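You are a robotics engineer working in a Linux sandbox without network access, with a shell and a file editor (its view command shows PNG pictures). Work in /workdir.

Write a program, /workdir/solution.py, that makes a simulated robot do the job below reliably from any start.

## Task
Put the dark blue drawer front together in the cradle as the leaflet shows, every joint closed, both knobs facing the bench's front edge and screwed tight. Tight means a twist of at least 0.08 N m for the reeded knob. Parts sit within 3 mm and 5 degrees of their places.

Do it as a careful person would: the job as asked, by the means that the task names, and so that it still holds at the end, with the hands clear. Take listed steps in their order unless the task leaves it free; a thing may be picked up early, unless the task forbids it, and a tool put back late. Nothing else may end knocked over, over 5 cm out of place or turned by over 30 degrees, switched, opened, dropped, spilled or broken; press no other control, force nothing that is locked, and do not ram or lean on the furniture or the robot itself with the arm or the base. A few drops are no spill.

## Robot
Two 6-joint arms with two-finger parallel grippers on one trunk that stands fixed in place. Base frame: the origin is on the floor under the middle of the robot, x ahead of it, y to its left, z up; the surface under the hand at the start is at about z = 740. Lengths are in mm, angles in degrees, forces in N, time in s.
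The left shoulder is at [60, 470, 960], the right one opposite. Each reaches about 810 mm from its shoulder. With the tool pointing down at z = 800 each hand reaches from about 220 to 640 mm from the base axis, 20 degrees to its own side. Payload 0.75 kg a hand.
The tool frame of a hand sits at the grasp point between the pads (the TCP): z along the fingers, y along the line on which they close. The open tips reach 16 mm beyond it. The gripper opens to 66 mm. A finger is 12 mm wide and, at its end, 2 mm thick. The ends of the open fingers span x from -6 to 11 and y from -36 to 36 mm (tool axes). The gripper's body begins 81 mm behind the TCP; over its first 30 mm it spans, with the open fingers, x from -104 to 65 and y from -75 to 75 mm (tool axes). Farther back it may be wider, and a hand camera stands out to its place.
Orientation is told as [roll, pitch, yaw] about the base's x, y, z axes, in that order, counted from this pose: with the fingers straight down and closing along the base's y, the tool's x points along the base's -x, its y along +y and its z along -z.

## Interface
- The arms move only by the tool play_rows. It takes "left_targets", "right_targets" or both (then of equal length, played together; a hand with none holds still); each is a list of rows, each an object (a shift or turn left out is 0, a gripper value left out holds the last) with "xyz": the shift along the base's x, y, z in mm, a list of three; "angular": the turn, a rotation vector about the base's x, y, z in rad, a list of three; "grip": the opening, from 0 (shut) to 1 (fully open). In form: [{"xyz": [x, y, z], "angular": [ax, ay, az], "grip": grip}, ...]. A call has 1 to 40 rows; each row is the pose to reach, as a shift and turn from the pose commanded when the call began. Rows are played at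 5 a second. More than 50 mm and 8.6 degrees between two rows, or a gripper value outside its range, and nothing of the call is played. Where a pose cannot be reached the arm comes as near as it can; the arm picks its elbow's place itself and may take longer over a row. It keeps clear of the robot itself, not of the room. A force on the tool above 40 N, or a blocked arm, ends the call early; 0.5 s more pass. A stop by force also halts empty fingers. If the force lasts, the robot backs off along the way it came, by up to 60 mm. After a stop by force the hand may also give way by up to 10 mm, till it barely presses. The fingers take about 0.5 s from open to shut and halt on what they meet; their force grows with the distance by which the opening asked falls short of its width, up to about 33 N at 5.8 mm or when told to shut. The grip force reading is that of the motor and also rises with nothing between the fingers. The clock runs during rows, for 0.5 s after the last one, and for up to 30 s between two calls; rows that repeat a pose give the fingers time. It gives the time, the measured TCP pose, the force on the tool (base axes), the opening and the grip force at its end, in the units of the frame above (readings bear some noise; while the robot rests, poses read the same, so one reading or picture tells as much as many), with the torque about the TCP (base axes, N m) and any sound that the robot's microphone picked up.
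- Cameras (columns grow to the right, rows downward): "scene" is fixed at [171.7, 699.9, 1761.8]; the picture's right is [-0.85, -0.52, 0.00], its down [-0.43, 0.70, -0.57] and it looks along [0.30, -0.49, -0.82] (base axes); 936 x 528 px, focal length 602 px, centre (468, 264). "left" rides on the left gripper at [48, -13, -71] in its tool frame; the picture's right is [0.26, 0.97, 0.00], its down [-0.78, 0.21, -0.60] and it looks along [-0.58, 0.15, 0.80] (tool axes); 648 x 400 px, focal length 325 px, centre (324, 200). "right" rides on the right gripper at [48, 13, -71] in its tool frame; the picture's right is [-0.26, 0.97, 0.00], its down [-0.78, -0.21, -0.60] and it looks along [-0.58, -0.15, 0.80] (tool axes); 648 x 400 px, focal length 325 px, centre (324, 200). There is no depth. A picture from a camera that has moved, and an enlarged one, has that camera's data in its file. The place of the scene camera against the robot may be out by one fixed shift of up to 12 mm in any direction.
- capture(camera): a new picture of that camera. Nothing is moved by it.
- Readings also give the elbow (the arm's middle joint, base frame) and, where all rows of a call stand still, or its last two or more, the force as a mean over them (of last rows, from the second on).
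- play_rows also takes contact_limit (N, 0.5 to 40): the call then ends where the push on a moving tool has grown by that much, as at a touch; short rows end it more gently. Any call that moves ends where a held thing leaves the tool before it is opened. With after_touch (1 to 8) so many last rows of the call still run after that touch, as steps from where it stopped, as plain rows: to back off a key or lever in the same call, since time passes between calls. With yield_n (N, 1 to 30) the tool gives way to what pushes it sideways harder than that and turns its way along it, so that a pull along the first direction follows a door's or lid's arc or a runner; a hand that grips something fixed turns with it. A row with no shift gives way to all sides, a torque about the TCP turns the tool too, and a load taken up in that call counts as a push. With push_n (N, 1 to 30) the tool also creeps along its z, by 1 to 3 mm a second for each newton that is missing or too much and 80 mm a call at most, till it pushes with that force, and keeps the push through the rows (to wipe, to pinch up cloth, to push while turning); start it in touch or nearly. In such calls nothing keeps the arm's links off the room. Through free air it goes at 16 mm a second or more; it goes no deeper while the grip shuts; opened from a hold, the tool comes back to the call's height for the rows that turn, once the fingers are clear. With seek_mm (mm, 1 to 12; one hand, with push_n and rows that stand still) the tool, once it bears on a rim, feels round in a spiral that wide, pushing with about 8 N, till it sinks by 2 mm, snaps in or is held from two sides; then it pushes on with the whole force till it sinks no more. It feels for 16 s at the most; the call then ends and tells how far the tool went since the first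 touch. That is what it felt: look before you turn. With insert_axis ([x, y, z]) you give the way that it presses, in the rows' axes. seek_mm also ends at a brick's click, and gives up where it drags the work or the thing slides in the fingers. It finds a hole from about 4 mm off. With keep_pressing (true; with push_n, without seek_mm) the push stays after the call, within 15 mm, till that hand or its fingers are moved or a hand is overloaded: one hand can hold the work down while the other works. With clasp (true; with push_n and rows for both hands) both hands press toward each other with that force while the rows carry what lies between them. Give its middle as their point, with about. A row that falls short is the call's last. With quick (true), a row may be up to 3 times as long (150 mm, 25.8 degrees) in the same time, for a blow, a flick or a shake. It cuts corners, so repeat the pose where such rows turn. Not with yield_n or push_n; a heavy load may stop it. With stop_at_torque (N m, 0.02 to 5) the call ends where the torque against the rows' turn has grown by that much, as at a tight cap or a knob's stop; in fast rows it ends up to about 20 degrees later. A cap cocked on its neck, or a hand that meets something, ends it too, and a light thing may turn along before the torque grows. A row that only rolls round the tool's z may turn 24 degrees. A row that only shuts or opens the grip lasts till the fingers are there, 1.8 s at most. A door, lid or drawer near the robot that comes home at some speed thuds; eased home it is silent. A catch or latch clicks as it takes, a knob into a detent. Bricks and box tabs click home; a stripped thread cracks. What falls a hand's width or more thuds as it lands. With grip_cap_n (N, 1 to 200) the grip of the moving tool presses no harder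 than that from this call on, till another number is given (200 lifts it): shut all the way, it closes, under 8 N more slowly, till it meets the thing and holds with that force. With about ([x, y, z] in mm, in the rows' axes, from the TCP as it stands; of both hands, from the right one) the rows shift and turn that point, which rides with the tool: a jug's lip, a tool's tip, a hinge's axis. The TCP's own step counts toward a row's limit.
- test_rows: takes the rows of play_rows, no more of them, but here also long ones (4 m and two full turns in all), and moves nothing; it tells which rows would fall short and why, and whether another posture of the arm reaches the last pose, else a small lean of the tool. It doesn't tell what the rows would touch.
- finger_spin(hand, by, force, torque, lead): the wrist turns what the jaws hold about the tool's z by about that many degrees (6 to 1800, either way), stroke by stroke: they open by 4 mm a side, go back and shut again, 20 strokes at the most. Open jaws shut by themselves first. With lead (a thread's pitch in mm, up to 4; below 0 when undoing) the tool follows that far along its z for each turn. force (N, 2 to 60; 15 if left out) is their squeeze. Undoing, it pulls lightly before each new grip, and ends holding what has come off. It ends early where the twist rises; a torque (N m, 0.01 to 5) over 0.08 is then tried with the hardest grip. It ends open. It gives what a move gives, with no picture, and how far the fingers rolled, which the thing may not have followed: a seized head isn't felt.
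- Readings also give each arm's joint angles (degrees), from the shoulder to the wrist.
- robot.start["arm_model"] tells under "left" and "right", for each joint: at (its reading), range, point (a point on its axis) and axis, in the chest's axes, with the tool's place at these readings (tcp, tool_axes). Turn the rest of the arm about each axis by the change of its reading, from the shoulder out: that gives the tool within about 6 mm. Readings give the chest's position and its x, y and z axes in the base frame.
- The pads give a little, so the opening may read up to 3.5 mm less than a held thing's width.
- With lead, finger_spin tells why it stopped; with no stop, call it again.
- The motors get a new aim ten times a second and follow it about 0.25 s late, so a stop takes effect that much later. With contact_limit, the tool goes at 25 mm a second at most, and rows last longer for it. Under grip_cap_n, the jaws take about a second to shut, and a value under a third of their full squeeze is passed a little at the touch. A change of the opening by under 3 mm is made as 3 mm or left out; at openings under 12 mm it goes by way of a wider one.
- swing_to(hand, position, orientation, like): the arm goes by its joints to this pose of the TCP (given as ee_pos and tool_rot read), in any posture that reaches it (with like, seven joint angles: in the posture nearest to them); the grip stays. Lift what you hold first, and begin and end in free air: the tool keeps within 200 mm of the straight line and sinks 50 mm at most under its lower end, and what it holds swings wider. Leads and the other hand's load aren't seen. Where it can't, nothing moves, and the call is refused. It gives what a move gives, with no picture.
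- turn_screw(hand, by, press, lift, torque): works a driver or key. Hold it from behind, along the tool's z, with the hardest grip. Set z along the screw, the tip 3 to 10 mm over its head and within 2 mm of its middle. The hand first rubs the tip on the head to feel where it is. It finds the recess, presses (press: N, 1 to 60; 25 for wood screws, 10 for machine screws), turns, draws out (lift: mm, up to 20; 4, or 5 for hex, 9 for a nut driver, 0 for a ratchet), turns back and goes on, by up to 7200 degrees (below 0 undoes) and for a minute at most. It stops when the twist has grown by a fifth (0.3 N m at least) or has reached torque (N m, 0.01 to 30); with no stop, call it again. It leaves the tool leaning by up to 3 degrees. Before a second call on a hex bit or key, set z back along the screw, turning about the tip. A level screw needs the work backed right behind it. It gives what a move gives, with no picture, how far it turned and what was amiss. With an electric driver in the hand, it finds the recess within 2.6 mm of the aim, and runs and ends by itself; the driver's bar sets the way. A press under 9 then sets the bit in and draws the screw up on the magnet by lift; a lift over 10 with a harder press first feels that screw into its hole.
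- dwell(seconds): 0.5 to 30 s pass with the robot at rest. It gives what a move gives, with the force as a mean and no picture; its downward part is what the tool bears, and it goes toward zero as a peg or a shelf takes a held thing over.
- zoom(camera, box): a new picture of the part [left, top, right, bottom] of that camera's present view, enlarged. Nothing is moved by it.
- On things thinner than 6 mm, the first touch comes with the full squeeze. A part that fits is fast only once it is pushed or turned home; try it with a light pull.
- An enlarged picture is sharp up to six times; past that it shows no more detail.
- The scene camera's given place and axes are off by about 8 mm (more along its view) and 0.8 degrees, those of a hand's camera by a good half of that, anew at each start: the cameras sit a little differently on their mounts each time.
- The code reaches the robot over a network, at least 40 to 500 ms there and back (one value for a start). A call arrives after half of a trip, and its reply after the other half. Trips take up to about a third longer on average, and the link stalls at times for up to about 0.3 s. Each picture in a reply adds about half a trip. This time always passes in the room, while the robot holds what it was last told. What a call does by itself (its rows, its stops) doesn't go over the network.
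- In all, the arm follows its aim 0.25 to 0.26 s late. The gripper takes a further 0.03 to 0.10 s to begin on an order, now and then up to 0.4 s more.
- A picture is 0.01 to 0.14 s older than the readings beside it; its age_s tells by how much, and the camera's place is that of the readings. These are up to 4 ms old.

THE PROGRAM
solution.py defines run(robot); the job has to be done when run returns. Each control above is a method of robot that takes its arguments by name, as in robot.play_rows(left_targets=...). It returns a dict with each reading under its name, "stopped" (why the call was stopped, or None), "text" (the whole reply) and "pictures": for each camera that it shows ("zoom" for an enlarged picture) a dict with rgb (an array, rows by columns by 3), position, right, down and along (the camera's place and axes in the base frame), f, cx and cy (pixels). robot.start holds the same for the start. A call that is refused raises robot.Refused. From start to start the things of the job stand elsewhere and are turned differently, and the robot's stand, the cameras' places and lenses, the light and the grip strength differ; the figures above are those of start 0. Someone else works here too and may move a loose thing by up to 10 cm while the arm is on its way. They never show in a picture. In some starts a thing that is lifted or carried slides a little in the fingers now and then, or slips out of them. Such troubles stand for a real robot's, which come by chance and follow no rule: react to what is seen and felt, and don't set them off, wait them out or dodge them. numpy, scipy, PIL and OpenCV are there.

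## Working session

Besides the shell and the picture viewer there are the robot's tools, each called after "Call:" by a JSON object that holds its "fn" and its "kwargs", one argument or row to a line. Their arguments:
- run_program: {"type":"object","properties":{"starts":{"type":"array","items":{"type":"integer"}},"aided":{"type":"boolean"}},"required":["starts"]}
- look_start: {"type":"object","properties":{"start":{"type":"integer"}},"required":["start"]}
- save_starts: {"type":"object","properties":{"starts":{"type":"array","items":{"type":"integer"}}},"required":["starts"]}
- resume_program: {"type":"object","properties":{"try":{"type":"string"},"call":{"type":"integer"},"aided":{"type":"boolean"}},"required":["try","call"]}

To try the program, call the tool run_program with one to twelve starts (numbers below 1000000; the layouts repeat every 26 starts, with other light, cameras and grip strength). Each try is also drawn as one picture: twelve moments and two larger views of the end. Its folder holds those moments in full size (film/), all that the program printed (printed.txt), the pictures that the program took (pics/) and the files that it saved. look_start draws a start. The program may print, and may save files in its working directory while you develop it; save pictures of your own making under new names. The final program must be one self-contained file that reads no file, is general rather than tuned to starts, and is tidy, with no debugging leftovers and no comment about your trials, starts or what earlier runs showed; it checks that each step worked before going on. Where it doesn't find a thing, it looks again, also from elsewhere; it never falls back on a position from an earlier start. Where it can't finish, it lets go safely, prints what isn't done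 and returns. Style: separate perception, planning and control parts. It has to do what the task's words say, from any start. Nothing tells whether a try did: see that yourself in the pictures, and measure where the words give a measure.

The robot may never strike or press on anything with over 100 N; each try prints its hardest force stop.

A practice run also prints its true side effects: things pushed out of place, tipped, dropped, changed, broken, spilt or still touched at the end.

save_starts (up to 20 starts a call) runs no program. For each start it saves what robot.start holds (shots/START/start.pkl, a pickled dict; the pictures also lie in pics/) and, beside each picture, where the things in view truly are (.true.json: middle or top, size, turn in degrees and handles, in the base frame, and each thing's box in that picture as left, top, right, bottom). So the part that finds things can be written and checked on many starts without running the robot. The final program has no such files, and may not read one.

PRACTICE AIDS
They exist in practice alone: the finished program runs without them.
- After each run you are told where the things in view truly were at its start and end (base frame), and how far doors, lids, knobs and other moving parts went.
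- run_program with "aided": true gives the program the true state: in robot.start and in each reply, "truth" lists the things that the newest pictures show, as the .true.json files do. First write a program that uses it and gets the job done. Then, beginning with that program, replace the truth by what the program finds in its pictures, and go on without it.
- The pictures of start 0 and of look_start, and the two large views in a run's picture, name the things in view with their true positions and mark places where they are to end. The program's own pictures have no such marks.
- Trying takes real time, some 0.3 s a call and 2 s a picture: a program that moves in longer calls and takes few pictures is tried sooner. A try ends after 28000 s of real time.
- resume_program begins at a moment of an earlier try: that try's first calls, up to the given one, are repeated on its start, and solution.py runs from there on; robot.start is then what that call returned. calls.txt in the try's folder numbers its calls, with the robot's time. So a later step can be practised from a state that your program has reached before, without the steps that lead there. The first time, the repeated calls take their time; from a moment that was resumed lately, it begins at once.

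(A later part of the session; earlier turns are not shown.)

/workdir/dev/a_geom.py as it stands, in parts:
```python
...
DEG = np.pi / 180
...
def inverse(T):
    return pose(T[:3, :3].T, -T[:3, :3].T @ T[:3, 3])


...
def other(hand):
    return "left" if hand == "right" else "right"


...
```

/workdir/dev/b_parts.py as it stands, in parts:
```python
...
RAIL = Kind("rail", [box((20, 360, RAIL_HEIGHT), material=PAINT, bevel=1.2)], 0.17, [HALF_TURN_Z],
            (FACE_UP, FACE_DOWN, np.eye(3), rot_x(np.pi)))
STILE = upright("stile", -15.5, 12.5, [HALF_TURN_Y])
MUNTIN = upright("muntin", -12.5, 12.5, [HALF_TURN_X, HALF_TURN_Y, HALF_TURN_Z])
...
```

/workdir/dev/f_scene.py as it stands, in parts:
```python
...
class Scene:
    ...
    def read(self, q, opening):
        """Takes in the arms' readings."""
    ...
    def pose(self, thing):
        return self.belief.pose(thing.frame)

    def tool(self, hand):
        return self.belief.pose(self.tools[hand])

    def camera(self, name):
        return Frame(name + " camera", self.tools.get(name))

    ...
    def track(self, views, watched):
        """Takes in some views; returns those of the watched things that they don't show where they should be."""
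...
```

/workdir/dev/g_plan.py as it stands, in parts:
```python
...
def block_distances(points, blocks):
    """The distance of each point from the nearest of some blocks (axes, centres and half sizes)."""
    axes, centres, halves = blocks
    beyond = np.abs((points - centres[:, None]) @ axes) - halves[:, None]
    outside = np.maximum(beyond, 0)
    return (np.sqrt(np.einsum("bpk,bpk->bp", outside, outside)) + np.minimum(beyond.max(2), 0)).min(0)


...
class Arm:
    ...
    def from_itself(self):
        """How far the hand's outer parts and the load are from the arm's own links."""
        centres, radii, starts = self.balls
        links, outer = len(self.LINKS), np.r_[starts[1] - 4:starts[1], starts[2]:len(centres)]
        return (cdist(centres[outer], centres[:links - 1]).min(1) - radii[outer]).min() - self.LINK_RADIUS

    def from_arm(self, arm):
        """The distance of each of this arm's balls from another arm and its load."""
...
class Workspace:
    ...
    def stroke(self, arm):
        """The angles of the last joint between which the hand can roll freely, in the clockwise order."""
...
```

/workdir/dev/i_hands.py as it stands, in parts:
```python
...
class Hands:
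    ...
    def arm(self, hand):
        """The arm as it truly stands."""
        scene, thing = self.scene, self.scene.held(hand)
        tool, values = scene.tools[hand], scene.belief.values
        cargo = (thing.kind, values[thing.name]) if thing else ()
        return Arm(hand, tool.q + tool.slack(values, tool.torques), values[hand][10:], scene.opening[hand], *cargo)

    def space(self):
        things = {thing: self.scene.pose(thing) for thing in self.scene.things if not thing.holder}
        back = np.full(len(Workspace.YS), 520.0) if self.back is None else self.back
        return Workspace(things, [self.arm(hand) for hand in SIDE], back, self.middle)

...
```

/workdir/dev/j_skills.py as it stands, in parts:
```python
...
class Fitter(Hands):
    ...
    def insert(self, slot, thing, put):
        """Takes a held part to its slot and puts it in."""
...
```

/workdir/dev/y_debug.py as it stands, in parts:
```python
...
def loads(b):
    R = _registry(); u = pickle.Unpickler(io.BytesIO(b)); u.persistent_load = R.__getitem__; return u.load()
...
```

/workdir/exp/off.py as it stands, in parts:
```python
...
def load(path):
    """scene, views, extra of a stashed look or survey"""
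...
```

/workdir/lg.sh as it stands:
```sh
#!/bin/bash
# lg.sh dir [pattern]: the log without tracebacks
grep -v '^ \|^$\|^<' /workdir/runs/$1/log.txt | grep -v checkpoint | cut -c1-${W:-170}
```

View /tmp/a.png

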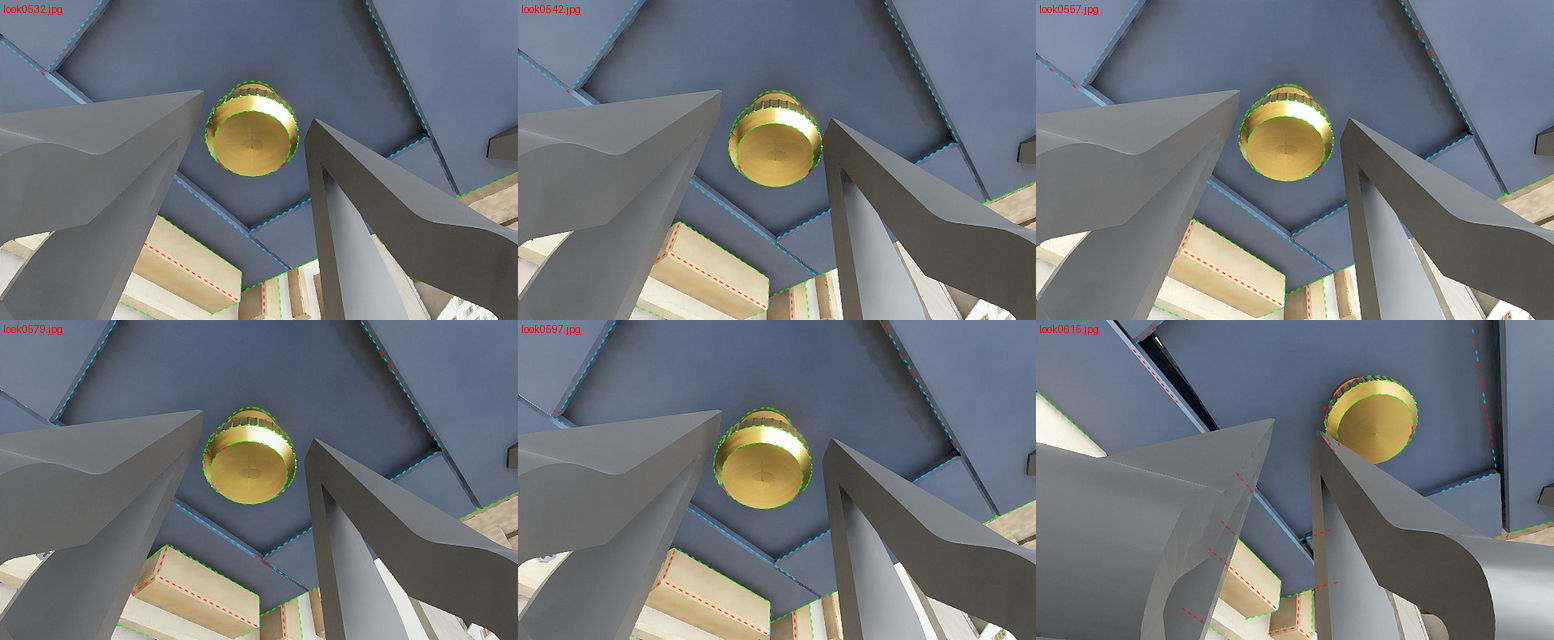

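```bash
cd /workdir && cat > exp/t1.py <<'E'
import sys; sys.path.insert(0,'/workdir/exp')
from off import *
d=sys.argv[1]; job=loads(open(glob.glob(f'runs/{d}/state{sys.argv[2]}*')[0],'rb').read())
for n in sys.argv[3:]:
    S,V,X=loads(open(f'runs/{d}/look{n}.pkl','rb').read()); job.scene=S
    hand=V[0].camera.name.split()[0]; sp=job.space(); arm=job.arm(hand)
    print(n,hand,'q',(arm.q/DEG).round(1),'tool',arm.tool[:3,3].round(1),'z',arm.tool[:3,2].round(3),'x',arm.tool[:3,0].round(2),'stroke',np.round(np.array(sp.stroke(arm))/DEG))
    c,r,st=arm.balls
    fb=block_distances(c,sp.blocks)-r; fa=arm.from_arm(job.arm(other(hand)))-r
    k=fb[:st[1]].argmin(); print('   things',k,fb[k].round(1),c[k].round(),'other arm',fa[:st[1]].argmin(),fa[:st[1]].min().round(1),'self',arm.from_itself().round(1))
E
python3 exp/t1.py 019_start9 0501 0518 0523 0532 0542 0557 0579 0597; for s in 10 13; do W=210 ./lg.sh 019_start$s | grep 'twist\|TIGHT\|knob lift' | sed -E 's/true \[.*\] F other/Fo/' | cut -c1-110; done | awk '{printf "%s\n",$0}' | head -130
```

```text
0518 left q [  68.9   52.5   93.7 -108.3   78.1   88.6] tool [417.9  57.4 847.5] z [ 1.   -0.01  0.  ] x [ 0.01  0.86 -0.51] stroke [167.   5.]
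   things 16 18.5 [233.  59. 847.] other arm 17 113.0 self 77.5
0523 left q [  66.1   53.7   91.4 -110.3   76.5    7.2] tool [440.6  59.9 844.5] z [ 1.   -0.01  0.  ] x [0.   0.64 0.77] stroke [163.   7.]
   things 17 10.6 [330.   7. 780.] other arm 13 87.3 self 88.8
0532 left q [  66.6   54.9   89.7 -110.5   78.     4.2] tool [438.8  54.4 845.7] z [ 1.   -0.    0.03] x [-0.02  0.6   0.8 ] stroke [166.   4.]
   things 17 6.6 [331.   4. 776.] other arm 13 89.4 self 85.9
0542 left q [  66.1   54.3   90.6 -110.9   77.4    2.8] tool [441.5  58.2 846.5] z [ 1.   -0.01  0.02] x [-0.01  0.58  0.82] stroke [165.   3.]
   things 17 6.5 [333.  10. 775.] other arm 13 87.4 self 86.5
0557 left q [  66.3   54.5   89.9 -110.8   77.     1.3] tool [441.6  54.4 846.6] z [ 1.   -0.01  0.02] x [-0.01  0.56  0.83] stroke [163.   1.]
   things 17 6.2 [332.   8. 775.] other arm 13 86.7 self 86.9
0579 left q [  66.    53.6   91.  -111.    76.2   -1.1] tool [442.5  56.9 847.5] z [ 1.   -0.02  0.01] x [0.   0.52 0.85] stroke [167.  -1.]
   things 17 6.2 [332.  15. 775.] other arm 13 86.1 self 87.7
0597 left q [  65.7   54.5   89.4 -111.    76.4   -0.8] tool [446.3  53.8 847.9] z [ 1.   -0.01  0.02] x [-0.01  0.54  0.84] stroke [167.  -1.]
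   things 17 6.4 [337.  10. 775.] other arm 13 81.0 self 87.5
[464 594] TIGHTEN right knob
[483 620]   knob lift 5.5 at [-5.3 -0.7 -0.8] Fo [-2.8, -3.5, 14
[486 626]   twist [(39.0, 15), (0, 165)] 8 0.06 28.2 [452.2, -102.6, 852.5]
[491 631]   knob lift 4.8 at [-5.   1.2 -0.2] Fo [-0.3, -4.6, 15
[494 637]   twist [(39.0, 12), (0, 162)] 8 0.07 27.4 [454.4, -102.6, 851.8]
[500 642]   knob lift 4.6 at [-5.1  1.5 -0.3] Fo [-0.5, -4.2, 15
[501 647]   twist [(39.0, 12), (0, 168)] 8 0.07 29.2 [448.0, -102.5, 852.0]
[502 652]   twist [(39.0, 12), (0, 168)] 8 0.02 29.2 [448.5, -102.4, 852.1]
[503 657]   twist [(39.0, 12), (0, 168)] 8 0.03 29.2 [448.5, -102.5, 852.1]
[504 662]   twist [(39.0, 12), (0, 168)] 8 0.01 29.2 [448.2, -102.4, 852.2]
[505 668]   twist [(39.0, 12), (0, 168)] 8 0.06 29.1 [447.8, -102.4, 851.7]
[510 672]   knob lift 2.9 at [-3.5  1.6 -0.5] Fo [0.5, -5.2, 15.
[511 676]   twist [(39.0, 15), (0, 165)] 8 -0.01 29.2 [450.4, -103.1, 852.5]
[512 682]   twist [(39.0, 15), (0, 165)] 8 0.03 29.4 [450.7, -102.8, 852.7]
[513 687]   twist [(39.0, 15), (0, 165)] 8 -0.02 29.2 [450.9, -103.1, 853.0]
[514 692]   twist [(39.0, 15), (0, 165)] 8 0.02 29.2 [450.7, -103.1, 853.4]
[518 695]   knob lift 1.4 at [-1.8  1.  -0.4] Fo [3.0, -7.8, 17.
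[519 700]   twist [(39.0, 14), (0, 164)] 8 0.02 29.2 [452.1, -103.3, 851.2]
[520 705]   twist [(39.0, 14), (0, 164)] 8 0.05 29.2 [452.6, -102.9, 851.6]
[521 710]   twist [(39.0, 14), (0, 164)] 8 0.21 29.4 [452.4, -102.9, 850.3]
[525 713]   knob lift 0.6 at [-1.3  1.  -0.4] Fo [1.0, -5.0, 15.
[526 716]   twist [(39.0, 18)] 200 -0.00 39.3 [452.7, -102.2, 854.6]
[527 717]   twist [(0, 19)] 200 0.11 28.9 [453.0, -103.5, 854.2]
[528 718]   twist [(0, 20)] 200 0.20 28.9 [453.0, -104.3, 854.2]
[529 719]   twist [(0, 21)] 200 0.23 28.7 [453.3, -104.7, 854.2]
[530 720]   twist [(0, 22)] 200 0.26 28.7 [453.3, -104.8, 854.3]
[531 721]   twist [(0, 23)] 200 0.30 28.7 [453.5, -104.9, 854.5]
[531 721] TIGHT True
[585 806] TIGHTEN left knob
[607 835]   knob lift 4.0 at [-3.7  0.7 -1. ] Fo [-0.8, 7.3, 17.
[608 839]   twist [(39.0, 162), (0, 12)] 8 -0.01 29.2 [421.7, 51.2, 838.9]
[609 844]   twist [(39.0, 162), (0, 12)] 8 0.04 29.4 [421.9, 51.6, 839.5]
[610 849]   twist [(39.0, 162), (0, 12)] 8 -0.01 29.2 [421.3, 50.9, 839.7]
[611 854]   twist [(39.0, 162), (0, 12)] 8 -0.02 29.2 [421.3, 50.0, 839.8]
[612 860]   twist [(39.0, 162), (0, 12)] 8 0.03 29.2 [421.5, 50.6, 840.1]
[616 863]   knob lift 3.3 at [-3.4 -0.  -1.8] Fo [-1.4, 7.1, 19
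[617 868]   twist [(39.0, 163), (0, 13)] 8 0.05 29.2 [421.1, 50.6, 839.7]
[618 874]   twist [(39.0, 163), (0, 13)] 8 0.03 29.2 [420.6, 50.2, 840.9]
[619 880]   twist [(39.0, 163), (0, 13)] 8 0.04 29.2 [420.5, 50.6, 840.6]
[620 885]   twist [(39.0, 163), (0, 13)] 8 0.02 29.2 [420.7, 50.6, 840.9]
[621 891]   twist [(39.0, 163), (0, 13)] 8 0.07 29.2 [420.3, 49.8, 841.3]
[625 894]   knob lift 1.8 at [-1.   0.1 -2.1] Fo [-1.7, 7.1, 17
[626 899]   twist [(39.0, 163), (0, 13)] 8 0.01 29.4 [424.2, 48.9, 839.7]
[627 904]   twist [(39.0, 163), (0, 13)] 8 0.04 29.1 [423.6, 48.7, 840.3]
[628 910]   twist [(39.0, 163), (0, 13)] 8 0.02 29.2 [423.8, 48.3, 840.0]
[632 913]   knob lift 0.9 at [ 0.1 -0.3 -2.2] Fo [-1.6, 7.6, 17
[633 918]   twist [(39.0, 164), (0, 14)] 8 0.11 29.8 [424.5, 49.4, 838.7]
[635 919]   knob lift 0.4 at [ 0.5 -0.8 -2.3] Fo [-0.5, 6.8, 16
[636 921]   twist [(39.0, 164)] 200 0.01 38.8 [424.2, 49.7, 837.7]
[637 923]   twist [(0, 163)] 200 0.14 28.7 [424.2, 49.5, 837.7]
[638 924]   twist [(0, 162)] 200 0.27 28.7 [424.2, 49.4, 837.8]
[638 924] TIGHT True
[679 743] TIGHTEN right knob
[695 766]   knob lift 4.6 at [-4.6  1.5 -1.6] Fo [1.5, -4
[696 771]   twist [(39.0, 28), (0, 166)] 8 0.08 29.2 [426.3, -164.8, 844.8]
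[701 775]   knob lift 5.0 at [-5.3  1.6 -0.6] Fo [0.5, -2
[704 782]   twist [(39.0, 28), (0, 166)] 8 0.03 29.1 [428.9, -163.8, 845.6]
[707 784]   knob lift 4.2 at [-4.7  1.3 -0.6] Fo [-0.9, -
[708 789]   twist [(39.0, 27), (0, 165)] 8 0.06 29.2 [423.6, -164.8, 842.8]
[713 793]   knob lift 4.2 at [-4.9  1.3 -0.4] Fo [-2.2, -
[714 798]   twist [(39.0, 33), (0, 165)] 8 0.03 29.2 [427.0, -165.0, 844.5]
[717 800]   knob lift 4.1 at [-4.5  0.9 -0.1] Fo [-1.3, -
[718 804]   twist [(39.0, 32), (0, 164)] 8 0.05 29.2 [423.5, -165.1, 842.3]
[719 809]   twist [(39.0, 32), (0, 164)] 8 0.04 29.4 [423.6, -165.2, 842.5]
[720 814]   twist [(39.0, 32), (0, 164)] 8 0.07 29.8 [423.5, -165.3, 842.1]
[721 818]   twist [(39.0, 32), (0, 164)] 8 0.04 29.6 [423.5, -165.4, 842.5]
[722 823]   twist [(39.0, 32), (0, 164)] 8 0.01 29.2 [423.7, -165.3, 843.8]
[726 826]   knob lift 2.9 at [-3.6  0.5 -0.4] Fo [-1.4, -
[727 831]   twist [(39.0, 31), (0, 163)] 8 0.05 29.2 [428.3, -164.9, 842.5]
[728 836]   twist [(39.0, 31), (0, 163)] 8 0.02 29.4 [428.9, -163.6, 842.6]
[729 840]   twist [(39.0, 31), (0, 163)] 8 0.02 29.6 [428.6, -163.6, 842.1]
[730 845]   twist [(39.0, 31), (0, 163)] 8 0.01 28.6 [428.9, -163.3, 842.4]
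[731 850]   twist [(39.0, 31), (0, 163)] 8 0.02 29.4 [428.5, -163.5, 842.5]
[733 851]   knob lift 1.5 at [-2.2  1.9 -0.5] Fo [-0.4, -
[734 856]   twist [(39.0, 30), (0, 168)] 8 0.03 29.1 [428.0, -163.7, 842.5]
[735 862]   twist [(39.0, 30), (0, 168)] 8 0.15 29.2 [428.2, -163.7, 842.6]
[737 863]   knob lift 1.0 at [-2.   1.8 -0.5] Fo [0.2, -3
[738 865]   twist [(39.0, 35)] 200 0.01 39.1 [428.4, -164.9, 841.1]
[739 866]   twist [(0, 36)] 200 0.18 28.7 [428.1, -164.1, 842.3]
[740 867]   twist [(0, 37)] 200 0.34 28.7 [428.1, -164.1, 842.3]
[740 867] TIGHT True
[804 965] TIGHTEN left knob
[821 987]   knob lift 4.9 at [-5.1  1.8 -1.3] Fo [5.9, -8
[824 994]   twist [(39.0, 4), (0, 166)] 8 0.03 27.9 [428.1, -6.3, 847.4]
[828 997]   knob lift 4.6 at [-4.8  1.8 -1.5] Fo [-0.2, -
[829 1002]   twist [(39.0, 9), (0, 165)] 8 0.05 29.4 [423.0, -7.4, 846.8]
[830 1007]   twist [(39.0, 9), (0, 165)] 8 -0.03 29.2 [423.3, -7.6, 847.5]
[831 1012]   twist [(39.0, 9), (0, 165)] 8 0.01 29.2 [423.7, -7.3, 847.9]
[832 1017]   twist [(39.0, 9), (0, 165)] 8 0.00 29.1 [423.8, -7.6, 847.2]
[833 1022]   twist [(39.0, 9), (0, 165)] 8 0.01 29.2 [423.9, -7.2, 848.5]
[838 1026]   knob lift 3.2 at [-3.4  0.9 -1.7] Fo [-0.5, 
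[839 1030]   twist [(39.0, 8), (0, 164)] 8 -0.01 29.2 [424.7, -7.7, 848.0]
[840 1035]   twist [(39.0, 8), (0, 164)] 8 -0.02 29.2 [424.3, -7.0, 847.8]
[841 1040]   twist [(39.0, 8), (0, 164)] 8 -0.05 29.2 [424.8, -6.8, 848.7]
[842 1045]   twist [(39.0, 8), (0, 164)] 8 -0.00 29.2 [424.5, -6.3, 847.9]
[843 1050]   twist [(39.0, 8), (0, 164)] 8 0.01 29.2 [425.0, -6.8, 848.2]
[847 1054]   knob lift 1.4 at [-1.5  1.2 -1.7] Fo [0.0, -
[848 1059]   twist [(39.0, 1), (0, 163)] 8 0.05 29.2 [429.2, -6.4, 848.0]
[849 1064]   twist [(39.0, 1), (0, 163)] 8 0.03 29.4 [429.6, -6.4, 847.4]
[854 1068]   knob lift 0.6 at [-1.   1.8 -1.7] Fo [-0.5, 
[855 1072]   twist [(39.0, 6), (0, 162)] 8 0.09 29.4 [428.0, -6.8, 849.4]
[856 1078]   twist [(39.0, 6), (0, 162)] 8 0.07 27.7 [426.3, -6.3, 843.0]
[862 1083]   knob lift 0.7 at [-0.9  0.2 -1.8] Fo [-0.4, 
[863 1088]   twist [(39.0, 6), (0, 168)] 8 0.05 29.6 [425.5, -7.5, 845.0]
[866 1090]   knob lift 0.8 at [-1.2 -0.1 -1.8] Fo [0.3, -
[867 1095]   twist [(39.0, 5), (0, 167)] 8 0.42 21.1 [426.7, -10.2, 829.9]
[871 1098]   knob lift 0.4 at [-2.3 -0.3 -0.5] Fo [0.6, -
[872 1101]   twist [(39.0, 3)] 200 0.00 38.9 [427.4, -8.2, 850.8]
[873 1102]   twist [(0, 4)] 200 0.12 28.7 [427.4, -9.0, 850.8]
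[874 1103]   twist [(0, 5)] 200 0.35 28.7 [427.4, -9.0, 850.9]
[874 1103] TIGHT True
```

```bash
cd /workdir && W=330 ./lg.sh 019_start13 | awk -F'[][ ]' '$2>=871 && $2<=980' | sed -E 's/true \[.*\] F other/Fo/' | cut -c1-300
```

```text
[871 1098]     lift 0.3..0.5 aside 1.7 [-0.4 -1.6  0.5] rot [-0.1  0.1  0.3] lean -1.1 F 
[871 1098]   knob lift 0.4 at [-2.3 -0.3 -0.5] Fo [0.6, -5.6, 15.8]
[872 1101]   twist [(39.0, 3)] 200 0.00 38.9 [427.4, -8.2, 850.8]
[873 1102]   twist [(0, 4)] 200 0.12 28.7 [427.4, -9.0, 850.8]
[874 1103]   twist [(0, 5)] 200 0.35 28.7 [427.4, -9.0, 850.9]
[874 1103] TIGHT True
[885 1124]     look rail 42 d8.0/4.2 310/321 59/61   ERR [-0.  11.3 -0.2]
[885 1124]     lift -0.4..-0.0 aside 0.6 [-0.4  0.  -0.2] rot [ 0.  -0.3  0.1] lean -0.0 F 
[885 1124]     lift 0.1..0.8 aside 0.6 [0.1 0.3 0.4] rot [-0.1 -0.3  0.1] lean -2.4 F 
[885 1124] INSPECT ['left stile', 'right stile', 'muntin', 'left panel', 'top rail', 'left knob', 'right knob'] [-0.4  0.  -0.2] [-3.5  0.2  0.8] [-3.4  0.4 -0.3] [-3.6 -0.6 -0.8] [-3.3  1.4 -1.2] [-2.5 -0.6 -0.9] [-6.4  0.2  0.3] [-3.8  1.1 -1. ] [-3.8  0.7 -0.9]
[885 1124]   TRUE [('kn', 451, -188, 845), ('kn', 451, -31, 845), ('mu', 469, -110, 847), ('pa', 463, -188, 846), ('pa', 463, -31, 846), ('ra', 467, -110, 920), ('ra', 472, -110, 774), ('st', 469, -267, 847), ('st', 469, 47, 847)]
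[886 1126] RESEAT top rail
[890 1139]     look rail 42 d1.6/0.8 139/158 125/128   ERR [ 0.3 11.2 -0.5]
[893 1140]     look rail 42 d0.1/0.1 140/147 115/125 114/123   ERR [ 0.3 11.  -0.4]
[897 1143]     look rail 42 d0.4/0.4 88/94 130/136   ERR [-0.   0.3 -0.7]
[897 1143]     lift -0.4..1.3 aside 0.3 [0.  0.4 0.4] rot [-0.3 -0.1 -0. ] lean -1.9 F [ 2. -1.  6.]
[897 1143]   PUSH top rail 5
[897 1143]     lift -0.4..1.3 aside 0.3 [0.  0.4 0.4] rot [-0.3 -0.1 -0. ] lean -1.9 F [ 2. -1.  6.]
[898 1144]     lift -0.1..1.0 aside 0.3 [-0.2  0.3  0.4] rot [-0.2 -0.3 -0. ] lean -1.9 F [ 4.  6. 11.]
[900 1144]     look rail 42 d0.5/0.1 129/147 125/133   ERR [ 0.4 -0.5 -1.4]
[900 1144]     lift -0.7..0.6 aside 0.6 [-0.5 -0.4 -0.1] rot [-0.2 -0.7 -0. ] lean -1.4 F [ 4.  6. 11.]
[906 1148]     look rail 42 d0.5/0.1 121/130 110/112   ERR [-0.2  0.2 -0.6]
[911 1152]     look rail 42 d1.4/0.8 150/178 75/83 65/72   ERR [ 0.4  9.5 -0.5]
[911 1152]     lift -0.6..0.3 aside 0.7 [ 0.1 -0.3 -0.1] rot [-0.1 -0.1  0.1] lean -1.9 F 
[916 1164]     look rail 42 d2.0/0.8 233/243 78/81   ERR [ 0.4 10.8 -0.4]
[916 1164]     lift 0.1..1.0 aside 0.5 [-0.6 -0.3  0.6] rot [-0.1 -0.9 -0. ] lean -0.0 F 
[916 1164]     lift -0.9..0.8 aside 1.3 [ 0.4  1.3 -0.1] rot [-0.3 -0.1  0. ] lean -2.3 F 
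[916 1164] INSPECT ['left stile', 'right stile', 'muntin', 'left panel', 'top rail', 'left knob', 'right knob'] [-0.6 -0.3  0.6] [-2.4 -1.3  0.8] [-3.3  0.5 -0.4] [-4.7 -1.4  0.1] [-2.8  1.  -1.2] [-2.5 -0.7 -0.8] [-6.   0.7  0.1] [-3.1  0.5 -1.4] [-3.2  0.8 -1.7]
[916 1164]   TRUE [('kn', 451, -188, 845), ('kn', 451, -31, 845), ('mu', 469, -110, 847), ('pa', 463, -188, 846), ('pa', 463, -31, 846), ('ra', 467, -109, 920), ('ra', 472, -110, 774), ('st', 469, -267, 847), ('st', 470, 48, 847)]
[917 1166] RESEAT top rail
[921 1176]     look rail 42 d0.6/0.2 103/112 130/132   ERR [ 0.6 10.9 -0.2]
[924 1177]     look rail 42 d0.4/0.1 104/112 128/133   ERR [ 0.6 11.1  0.1]
[928 1180]     look rail 42 d0.6/1.3 68/72 109/109   ERR [-0.9  0.1 -0.8]
[928 1180]     lift 0.2..1.2 aside 1.0 [0.5 0.9 0.7] rot [-0.1  1.5 -0.1] lean -2.5 F [-2. -2.  5.]
[928 1180]   PUSH top rail 5
[928 1180]     lift 0.2..1.2 aside 1.0 [0.5 0.9 0.7] rot [-0.1  1.5 -0.1] lean -2.5 F [-2. -2.  5.]
[929 1182]     lift 0.6..0.9 aside 0.6 [0.1 0.6 0.7] rot [0.  0.4 0. ] lean -2.5 F [ 9. 10. 14.]
[931 1182]     look rail 42 d0.6/0.5 72/79 111/111   ERR [-0.7 -0.1 -0.4]
[931 1182]     lift -0.2..0.5 aside 1.4 [-0.2  0.7  0.2] rot [ 0.   1.  -0.2] lean -2.6 F [ 9. 10. 14.]
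[937 1185]     look rail 42 d0.3/0.2 68/83 111/112   ERR [-0.9  0.   0.7]
[942 1190]     look rail 42 d1.9/1.1 114/132 91/91   ERR [ 0.7 10.9 -0.1]
[942 1190]     lift -0.1..1.4 aside 1.6 [0.5 1.  0.6] rot [ 0.2  0.6 -0.3] lean -2.3 F 
[947 1206]     look rail 42 d3.3/3.1 197/200 92/92   ERR [ 0.4 11.   0.1]
[947 1206]     lift -0.2..0.4 aside 0.6 [-0.3  0.1  0.1] rot [-0.1  0.7 -0. ] lean -0.0 F 
[947 1206]     lift -0.4..2.2 aside 1.8 [0.2 1.  0.9] rot [-0.4 -0.9 -0.3] lean -2.6 F 
[947 1206] INSPECT ['left stile', 'right stile', 'muntin', 'top rail', 'right knob'] [-0.3  0.1  0.1] [-2.8  0.5  0.7] [-2.7  0.3 -0.9] [-2.9 -0.8 -0.6] [-1.8  1.2 -1.6] [-2.  -0.3 -1.1] [-6.   0.8  0.6] [-1.6  0.5 -1.9] [-2.8  1.2 -1.7]
[947 1206]   TRUE [('kn', 451, -188, 845), ('kn', 451, -31, 845), ('mu', 470, -110, 847), ('pa', 463, -188, 846), ('pa', 463, -31, 846), ('ra', 467, -109, 920), ('ra', 472, -110, 774), ('st', 470, -267, 847), ('st', 470, 48, 847)]
[948 1207] RESEAT top rail
[952 1219]     look rail 42 d1.0/0.5 140/151 137/137   ERR [ 0.9 11.  -0.3]
[955 1221]     look rail 42 d0.2/0.0 128/147 137/137   ERR [ 1.  11.  -0.3]
[960 1224]     look rail 42 d0.6/0.9 102/119 114/117   ERR [0.1 0.7 0.2]
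[960 1224]     lift -1.4..2.8 aside 1.0 [0.1 0.8 0.7] rot [-0.7  0.1 -0.3] lean -2.3 F [12.  9.  0.]
[960 1224]   PUSH top rail 5
[960 1224]     lift -1.4..2.8 aside 1.0 [0.1 0.8 0.7] rot [-0.7  0.1 -0.3] lean -2.3 F [12.  9.  0.]
[961 1226]     lift 0.8..1.1 aside 0.9 [-0.   0.5  0.9] rot [-0.   0.1 -0.2] lean -2.3 F [ 6.  6. 12.]
[963 1226]     look rail 42 d0.6/0.2 94/110 113/113   ERR [-0.1  0.9  0.1]
[963 1226]     lift -0.0..1.2 aside 1.4 [0.  1.  0.6] rot [-0.2  0.3 -0.3] lean -2.3 F [ 6.  6. 12.]
[969 1229]     look rail 42 d0.3/0.1 111/137 153/158   ERR [-0.5  0.4  0. ]
[974 1234]     look rail 42 d2.1/0.4 140/181 94/100   ERR [ 0.7 11.7  1.4]
[974 1234]     lift 1.2..3.2 aside 2.5 [-1.   0.4  2.2] rot [-0.3  0.1  0.5] lean -1.8 F 
[979 1246]     look rail 42 d3.1/2.8 189/194 90/90   ERR [ 0.6 11.2 -0.3]
[979 1246]     lift 0.1..0.7 aside 1.3 [-0.5 -0.   0.4] rot [0.  1.1 0.1] lean -0.0 F 
[979 1246]     lift -0.8..1.0 aside 1.0 [-1.4 -0.3  0.1] rot [-0.2 -1.7  0.1] lean -1.9 F 
[979 1246] INSPECT ['right stile', 'left panel', 'top rail', 'left knob', 'right knob'] [-0.5 -0.   0.4] [-1.1  0.9  0.7] [-2.8  0.2 -0.2] [-2.3 -0.  -0.1] [-2.6  1.1 -1. ] [-2.  -0.6 -1. ] [-5.9  0.1  0.1] [-2.7  0.5 -1.1] [-2.8  0.8 -1.7]
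[979 1246]   TRUE [('kn', 451, -188, 845), ('kn', 451, -31, 845), ('mu', 469, -110, 847), ('pa', 463, -188, 846), ('pa', 463, -31, 846), ('ra', 467, -110, 920), ('ra', 472, -110, 775), ('st', 469, -267, 847), ('st', 469, 48, 847)]
[980 1247] RESEAT top rail
```

```bash
cd /workdir && grep -h "TRUE" runs/01[6789]*/log.txt | sed -E "s/\('(mu|pa|kn|st)', ([0-9]+), [-0-9]+, ([0-9]+)\),? ?/\1\2 /g" | cut -c1-200; W=330 ./lg.sh 019_start10 | awk -F'[][ ]' '$2>=638' | grep -v 'INSPECT\|TRUE' | cut -c1-150
```

```text
[452 904]   TRUE [kn496 kn496 mu514 pa508 pa508 ('ra', 506, 39, 920), ('ra', 521, 39, 775), st514 st514 ]
[473 936]   TRUE [kn502 kn502 mu520 pa514 pa514 ('ra', 518, 40, 920), ('ra', 523, 39, 775), st520 st520 ]
[494 964]   TRUE [kn503 kn503 mu522 pa516 pa516 ('ra', 521, 39, 920), ('ra', 523, 39, 774), st522 st522 ]
[542 741]   TRUE [kn453 kn467 mu471 pa465 pa465 ('ra', 471, -9, 774), ('ra', 471, -9, 920), st471 st471 ]
[651 948]   TRUE [kn452 kn452 mu471 pa465 pa465 ('ra', 470, -11, 920), ('ra', 472, -11, 774), st471 st471 ]
[684 1001]   TRUE [kn451 kn451 mu469 pa463 pa463 ('ra', 467, -11, 920), ('ra', 472, -11, 775), st469 st469 ]
[719 1046]   TRUE [kn451 kn451 mu470 pa464 pa464 ('ra', 467, -9, 920), ('ra', 472, -9, 775), st469 st470 ]
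[749 1083]   TRUE [kn451 kn451 mu470 pa464 pa464 ('ra', 467, -9, 920), ('ra', 472, -9, 774), st470 st470 ]
[779 1116]   TRUE [kn453 kn453 mu471 pa465 pa465 ('ra', 471, -10, 920), ('ra', 472, -9, 774), st471 st471 ]
[751 886]   TRUE [kn453 kn472 mu472 pa465 pa466 ('ra', 472, -109, 774), ('ra', 472, -109, 920), st471 st472 ]
[885 1124]   TRUE [kn451 kn451 mu469 pa463 pa463 ('ra', 467, -110, 920), ('ra', 472, -110, 774), st469 st469 ]
[916 1164]   TRUE [kn451 kn451 mu469 pa463 pa463 ('ra', 467, -109, 920), ('ra', 472, -110, 774), st469 st470 ]
[947 1206]   TRUE [kn451 kn451 mu470 pa463 pa463 ('ra', 467, -109, 920), ('ra', 472, -110, 774), st470 st470 ]
[979 1246]   TRUE [kn451 kn451 mu469 pa463 pa463 ('ra', 467, -110, 920), ('ra', 472, -110, 775), st469 st469 ]
[1010 1287]   TRUE [kn451 kn451 mu470 pa464 pa464 ('ra', 467, -110, 920), ('ra', 472, -110, 774), st470 st470 ]
[1042 1335]   TRUE [kn451 kn451 mu470 pa464 pa464 ('ra', 467, -109, 920), ('ra', 472, -110, 774), st470 st470 ]
[449 685]   TRUE [kn451 kn453 mu472 pa466 pa466 ('ra', 472, 139, 774), ('ra', 472, 139, 920), st472 st473 ]
[638 924]   twist [(0, 162)] 200 0.27 28.7 [424.2, 49.4, 837.8]
[638 924] TIGHT True
[651 948]     look rail 7 d2.9/0.7 248/262 32/33   ERR [ 0.3  4.9 -0.2]
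[651 948]     lift 0.0..1.1 aside 1.2 [-0.8 -0.8  0.6] rot [0.1 0.5 0. ] lean -0.0 F 
[651 948]     lift -0.6..0.4 aside 2.3 [ 0.6 -0.7 -0.1] rot [-0.1 -1.  -0.4] lean -0.8 F 
[652 950] RESEAT top rail
[657 972]     look rail 7 d1.0/0.5 51/56 78/82   ERR [-0.1  5.1 -0.1]
[660 974]     look rail 7 d0.6/0.1 57/59 84/85   ERR [-0.5  5.2 -0.2]
[665 978]     look rail 7 d0.8/0.4 50/55 77/77   ERR [-0.4 -0.8 -1.1]
[665 978]     lift -0.3..0.3 aside 1.2 [-0.4 -0.8  0. ] rot [ 0.1  0.1 -0.2] lean -1.1 F [ 9.  9. -0.]
[665 978]   PUSH top rail 5
[665 978]     lift -0.3..0.3 aside 1.2 [-0.4 -0.8  0. ] rot [ 0.1  0.1 -0.2] lean -1.1 F [ 9.  9. -0.]
[666 979]     lift -3.7..0.9 aside 1.5 [-0.7 -1.  -1.4] rot [-0.7 -0.4  0.1] lean -1.1 F [ 8.  7. 12.]
[668 979]     look rail 7 d1.2/0.8 51/55 77/77   ERR [ 0.4 -1.1 -1.4]
[668 979]     lift -0.6..-0.2 aside 1.5 [-0.5 -1.2 -0.4] rot [ 0.1 -0.1 -0.2] lean -1.2 F [ 8.  7. 12.]
[674 983]     look rail 7 d0.5/0.3 51/58 77/78   ERR [-0.3 -2.1  0. ]
[679 988]     look rail 7 d3.4/0.5 54/61 100/103   ERR [-0.1  5.6  0. ]
[679 988]     lift -0.3..0.2 aside 1.3 [-0.3 -0.5 -0.1] rot [0.  0.9 0.2] lean -2.1 F 
[684 1001]     look rail 7 d2.4/2.5 205/223 74/74   ERR [-0.1  5.7  0.1]
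[684 1001]     lift 0.8..1.6 aside 1.6 [-0.3 -0.3  1.2] rot [ 0.1  0.6 -0.3] lean -0.0 F 
[684 1001]     lift -0.8..-0.6 aside 1.8 [-0.4 -0.9 -0.7] rot [ 0.  -0.5  0.4] lean -2.2 F 
[685 1002] RESEAT top rail
[689 1013]     look rail 7 d6.1/1.8 70/73 63/78 72/81   ERR [ 1.1 -0.5 -0.4]
[692 1015]     look rail 7 d0.4/0.1 68/75 75/86 76/85   ERR [ 1.2 -0.9 -0.6]
[698 1020]     look rail 7 d0.9/1.7 81/86 101/110 100/110   ERR [ 0.7 -7.  -1.6]
[698 1020]     lift -1.0..0.2 aside 7.4 [ 0.4 -6.9 -0.4] rot [-0.1 -1.5  0.4] lean -1.6 F [  9. -10.  -1.]
[698 1020]   PUSH top rail 5
[698 1020]     lift -1.0..0.2 aside 7.4 [ 0.4 -6.9 -0.4] rot [-0.1 -1.5  0.4] lean -1.6 F [  9. -10.  -1.]
[699 1022]     lift -2.4..2.7 aside 5.8 [-3.  -3.6  0.2] rot [-0.8  0.4 -0.4] lean -1.6 F [ 4. -8.  8.]
[701 1022]     look rail 7 d0.8/0.8 84/92 84/92 85/93   ERR [ 0.2 -6.3  0. ]
[701 1022]     lift -0.9..1.4 aside 3.4 [-0.3 -3.1  0.3] rot [-0.3  1.1  0.1] lean -2.6 F [ 4. -8.  8.]
[709 1028]     look rail 7 d2.7/0.6 67/70 74/82 77/80   ERR [-0.1 -2.5 -0.9]
[714 1033]     look rail 7 d1.7/1.3 46/49 83/91 92/97   ERR [ 0.9  2.8 -0.1]
[714 1033]     lift -1.7..-0.0 aside 2.2 [-0.6 -1.7 -0.9] rot [ 0.2 -1.4 -0.4] lean -1.3 F 
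[719 1046]     look rail 7 d1.2/0.4 271/289 65/67   ERR [ 0.   5.2 -0.5]
[719 1046]     lift 1.2..1.5 aside 1.1 [-0.8  0.2  1.3] rot [ 0.  -0.1 -0.1] lean -0.0 F 
[719 1046]     lift -2.1..-0.7 aside 1.2 [-0.2 -0.9 -1.4] rot [ 0.2 -0.9 -0.2] lean -1.8 F 
[720 1048] RESEAT top rail
[724 1061]     look rail 7 d0.2/0.3 55/58 118/119   ERR [ 0.1  5.1 -0.7]
[727 1062]     look rail 7 d0.2/0.3 68/71 117/123   ERR [ 0.1  5.1 -0.8]
[731 1065]     look rail 7 d0.2/0.2 88/94 103/105   ERR [ 1.2 -0.3 -2.5]
[731 1065]     lift -1.7..-1.2 aside 1.8 [ 0.7 -0.9 -1.5] rot [ 0.1 -0.2 -0.3] lean -2.0 F [-13.  13.   0.]
[731 1065]   PUSH top rail 5
[731 1065]     lift -1.7..-1.2 aside 1.8 [ 0.7 -0.9 -1.5] rot [ 0.1 -0.2 -0.3] lean -2.0 F [-13.  13.   0.]
[732 1067]     lift -1.8..-1.7 aside 0.4 [-0.1  0.2 -1.8] rot [-0.   0.2 -0. ] lean -2.0 F [ 13. -16.  12.]
[734 1067]     look rail 7 d0.1/0.1 75/81 102/105   ERR [ 1.6 -0.3 -1.9]
[734 1067]     lift -1.9..-1.8 aside 1.0 [ 0.7  0.1 -1.9] rot [-0.   0.3 -0.1] lean -2.2 F [ 13. -16.  12.]
[739 1070]     look rail 7 d1.0/0.1 44/48 104/108   ERR [ 0.9 -0.4 -2.3]
[744 1075]     look rail 7 d2.0/0.3 53/57 123/124   ERR [ 0.1  5.2 -1.2]
[744 1075]     lift -2.2..-1.6 aside 0.6 [ 0.2 -0.5 -1.9] rot [-0.1 -0.  -0. ] lean -1.8 F 
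[749 1083]     look rail 7 d0.3/0.5 240/265 71/71   ERR [ 0.2  5.  -0.5]
[749 1083]     lift 0.5..1.3 aside 0.6 [-0.5  0.3  0.9] rot [ 0.1 -1.1  0.1] lean -0.0 F 
[749 1083]     lift -1.6..-0.4 aside 1.1 [-0.2 -1.  -1. ] rot [ 0.2 -0.5  0.2] lean -1.9 F 
[750 1085] RESEAT top rail
[754 1091]     look rail 7 d0.5/0.4 58/59 104/111   ERR [ 0.4  4.8 -1. ]
[757 1093]     look rail 7 d0.3/0.1 75/77 101/110 99/106   ERR [ 0.4  4.7 -0.9]
[761 1096]     look rail 7 d0.7/1.3 74/78 102/107   ERR [-0.3 -1.1 -1. ]
[761 1096]     lift -1.6..0.1 aside 2.3 [-0.4 -1.9 -0.8] rot [ 0.2  1.8 -0.1] lean -2.1 F [-9. 10.  0.]
[761 1096]   PUSH top rail 5
[761 1096]     lift -1.6..0.1 aside 2.3 [-0.4 -1.9 -0.8] rot [ 0.2  1.8 -0.1] lean -2.1 F [-9. 10.  0.]
[762 1098]     lift -1.0..-0.3 aside 3.5 [-2.4 -1.1 -0.6] rot [-0.1  0.5 -0.2] lean -2.1 F [ 12. -15.  12.]
[764 1098]     look rail 7 d0.9/0.6 87/90 68/86 75/81   ERR [-0.2  0.1 -0.2]
[764 1098]     lift -0.7..1.2 aside 1.7 [-1.2 -0.7  0.3] rot [ 0.3  0.8 -0.1] lean -2.6 F [ 12. -15.  12.]
[769 1101]     look rail 7 d0.5/0.3 47/51 100/112 106/117   ERR [-0.   0.4 -1.6]
[774 1105]     look rail 7 d0.6/0.4 26/27 110/118   ERR [-0.1  6.9 -0.6]
[774 1105]     lift -1.1..0.2 aside 0.9 [ 0.4 -0.1 -0.4] rot [ 0.2  0.3 -0.2] lean -0.8 F 
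[779 1116]     look rail 7 d2.1/0.6 242/268 45/47   ERR [-0.6  5.7 -0.2]
[779 1116]     lift -0.5..0.7 aside 0.3 [-0.3  0.1  0.1] rot [ 0.1 -0.8  0.1] lean -0.0 F 
[779 1116]     lift -0.3..1.4 aside 0.5 [ 0.3 -0.3  0.5] rot [ 0.3 -0.1  0. ] lean -0.7 F 
[782 1126] END The drawer front is done.
```

```bash
cd /workdir && ls runs/019_start13/pics | tail -5; ls runs/019_start13/pics | wc -l; cat > exp/t2.py <<'E'
import sys; sys.path.insert(0,'/workdir/exp')
from off import *
d=sys.argv[1]; a,b=map(int,sys.argv[2:4])
for f in sorted(glob.glob(f'runs/{d}/look*.pkl')):
    n=int(f[-8:-4])
    if not a<=n<=b: continue
    S,V,X=load(f); S.track(V,X); C=inverse(S.pose(S.cradle))
    o=[]
    for t in S.things:
        if t.kind in (RAIL,STILE,MUNTIN):
            T=C@S.pose(t); o.append('%s%s x%.1f y%.1f z%.1f l%.1f'%(t.kind.name[:2],'*' if t.holder else '',*T[:3,3],np.degrees(np.arcsin(T[0,2]*np.sign(T[2,2])))))
    print(n,' | '.join(o))
E
python3 exp/t2.py 019_start13 885 980
```

```text
992_left.png
996_right.json
996_right.png
997_left.json
997_left.png
872
885 mu x-1.9 y1.2 z107.1 l-0.2 | st x-1.9 y158.3 z107.8 l-0.5 | st x-2.6 y-156.3 z106.8 l-0.3 | ra x-2.8 y1.1 z180.3 l-0.1 | ra x-0.4 y0.9 z34.5 l-2.0
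890 mu x-3.6 y-0.6 z106.2 l-2.0 | st x-3.5 y157.7 z107.8 l-2.5 | st x-3.4 y-157.1 z106.7 l-2.7 | ra x-6.4 y0.2 z179.8 l-2.7 | ra x-0.4 y0.0 z34.3 l-0.3
893 mu x-3.7 y-0.7 z106.3 l-1.9 | st x-3.4 y156.7 z107.8 l-2.2 | st x-3.5 y-157.2 z106.8 l-2.6 | ra x-6.2 y0.0 z179.5 l-2.3 | ra x-0.7 y0.0 z34.6 l-0.7
897 mu x-3.6 y-0.7 z106.2 l-1.9 | st x-3.5 y156.7 z107.8 l-2.1 | st x-3.4 y-157.2 z106.7 l-2.6 | ra* x-5.9 y-0.1 z179.4 l-2.3 | ra x-0.6 y0.0 z34.5 l-0.7
900 mu x-3.1 y-0.7 z106.2 l-1.5 | st x-3.1 y156.8 z107.8 l-2.0 | st x-2.8 y-157.2 z106.7 l-2.2 | ra* x-5.7 y-0.1 z179.8 l-2.2 | ra x-0.5 y0.0 z34.5 l-0.3
906 mu x-3.4 y-0.9 z106.5 l-0.7 | st x-3.4 y156.8 z107.9 l-1.7 | st x-3.3 y-157.1 z106.9 l-1.8 | ra* x0.5 y0.4 z179.5 l-0.0 | ra x-1.1 y0.0 z34.9 l-1.6
911 mu x-0.6 y-0.8 z106.5 l1.1 | st x-0.4 y156.9 z107.9 l0.2 | st x-0.5 y-157.1 z107.0 l-0.1 | ra x-0.0 y-0.4 z179.6 l0.4 | ra x-0.7 y0.1 z34.9 l0.4
916 mu x-3.8 y-0.9 z106.5 l-1.2 | st x-3.5 y156.8 z107.9 l-2.0 | st x-3.9 y-157.2 z107.0 l-2.4 | ra x-5.9 y-0.3 z179.7 l-1.9 | ra x-1.3 y0.1 z35.1 l-1.2
921 mu x-4.7 y-1.4 z107.1 l-1.9 | st x-2.4 y156.2 z107.8 l-2.3 | st x-3.3 y-157.0 z106.6 l-2.8 | ra x-6.0 y0.7 z179.6 l-2.4 | ra x-0.6 y-0.3 z35.1 l-0.9
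924 mu x-4.2 y-1.5 z106.8 l-2.0 | st x-2.3 y156.1 z107.7 l-2.3 | st x-3.2 y-157.1 z106.4 l-2.6 | ra x-5.8 y0.7 z179.8 l-2.3 | ra x-0.4 y-0.4 z34.9 l-0.8
928 mu x-4.1 y-1.5 z106.7 l-2.0 | st x-2.3 y156.1 z107.7 l-2.3 | st x-3.2 y-157.1 z106.3 l-2.6 | ra* x-6.1 y0.9 z179.9 l-2.2 | ra x-0.4 y-0.4 z34.9 l-0.8
931 mu x-3.9 y-1.5 z106.7 l-1.8 | st x-3.1 y156.9 z107.6 l-2.9 | st x-3.2 y-157.1 z106.3 l-2.6 | ra* x-6.5 y0.2 z180.0 l-2.1 | ra x-0.3 y-0.3 z34.8 l-0.7
937 mu x-3.9 y-1.5 z106.7 l-1.9 | st x-3.3 y157.0 z107.6 l-3.2 | st x-3.2 y-157.1 z106.3 l-2.6 | ra* x-0.1 y0.7 z180.0 l-0.0 | ra x-0.3 y-0.3 z34.9 l-0.6
942 mu x-4.4 y-1.5 z106.7 l-2.6 | st x-3.5 y157.0 z107.6 l-3.4 | st x-3.7 y-157.1 z106.2 l-3.1 | ra x-7.7 y-0.4 z179.2 l-3.0 | ra x-0.3 y-0.3 z34.8 l-0.6
947 mu x-3.7 y-1.5 z106.7 l-1.8 | st x-3.0 y157.2 z107.4 l-2.8 | st x-2.8 y-157.1 z106.2 l-2.2 | ra x-5.8 y0.4 z179.6 l-1.6 | ra x-0.3 y-0.2 z34.7 l-0.6
952 mu x-2.9 y-0.8 z106.4 l-2.5 | st x-2.8 y158.0 z107.7 l-3.0 | st x-2.7 y-157.2 z106.1 l-2.4 | ra x-6.0 y0.8 z180.1 l-3.5 | ra x-0.3 y0.1 z34.6 l0.7
955 mu x-3.5 y-0.9 z106.7 l-2.2 | st x-3.6 y157.7 z108.1 l-3.0 | st x-3.0 y-157.0 z106.1 l-2.3 | ra x-5.5 y0.9 z179.7 l-3.0 | ra x-0.5 y0.1 z34.8 l0.7
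960 mu x-3.5 y-0.9 z106.7 l-2.2 | st x-3.7 y157.7 z108.2 l-3.0 | st x-2.9 y-157.0 z106.0 l-2.3 | ra* x-6.8 y0.9 z179.5 l-2.9 | ra x-0.5 y0.0 z34.8 l0.7
963 mu x-3.3 y-0.8 z106.2 l-1.6 | st x-4.1 y157.6 z108.2 l-3.1 | st x-3.1 y-157.0 z105.9 l-2.3 | ra* x-6.5 y0.1 z180.2 l-2.2 | ra x-0.6 y0.0 z34.7 l0.2
969 mu x-3.7 y-0.8 z106.2 l-1.7 | st x-4.2 y157.6 z108.2 l-3.0 | st x-3.2 y-157.0 z105.8 l-2.3 | ra* x-0.0 y0.7 z180.1 l0.1 | ra x-0.6 y0.0 z34.6 l-0.1
974 mu x-0.3 y-0.8 z106.3 l0.8 | st x-0.6 y157.7 z108.3 l-0.4 | st x0.2 y-157.0 z106.0 l0.3 | ra x0.1 y-0.3 z179.4 l0.2 | ra x-0.2 y0.0 z34.7 l2.0
979 mu x-3.3 y-0.7 z106.2 l-1.4 | st x-1.0 y158.4 z107.7 l-1.9 | st x-3.0 y-156.9 z106.3 l-2.0 | ra x-5.8 y0.1 z180.3 l-1.9 | ra x-0.7 y0.1 z34.9 l0.0
```

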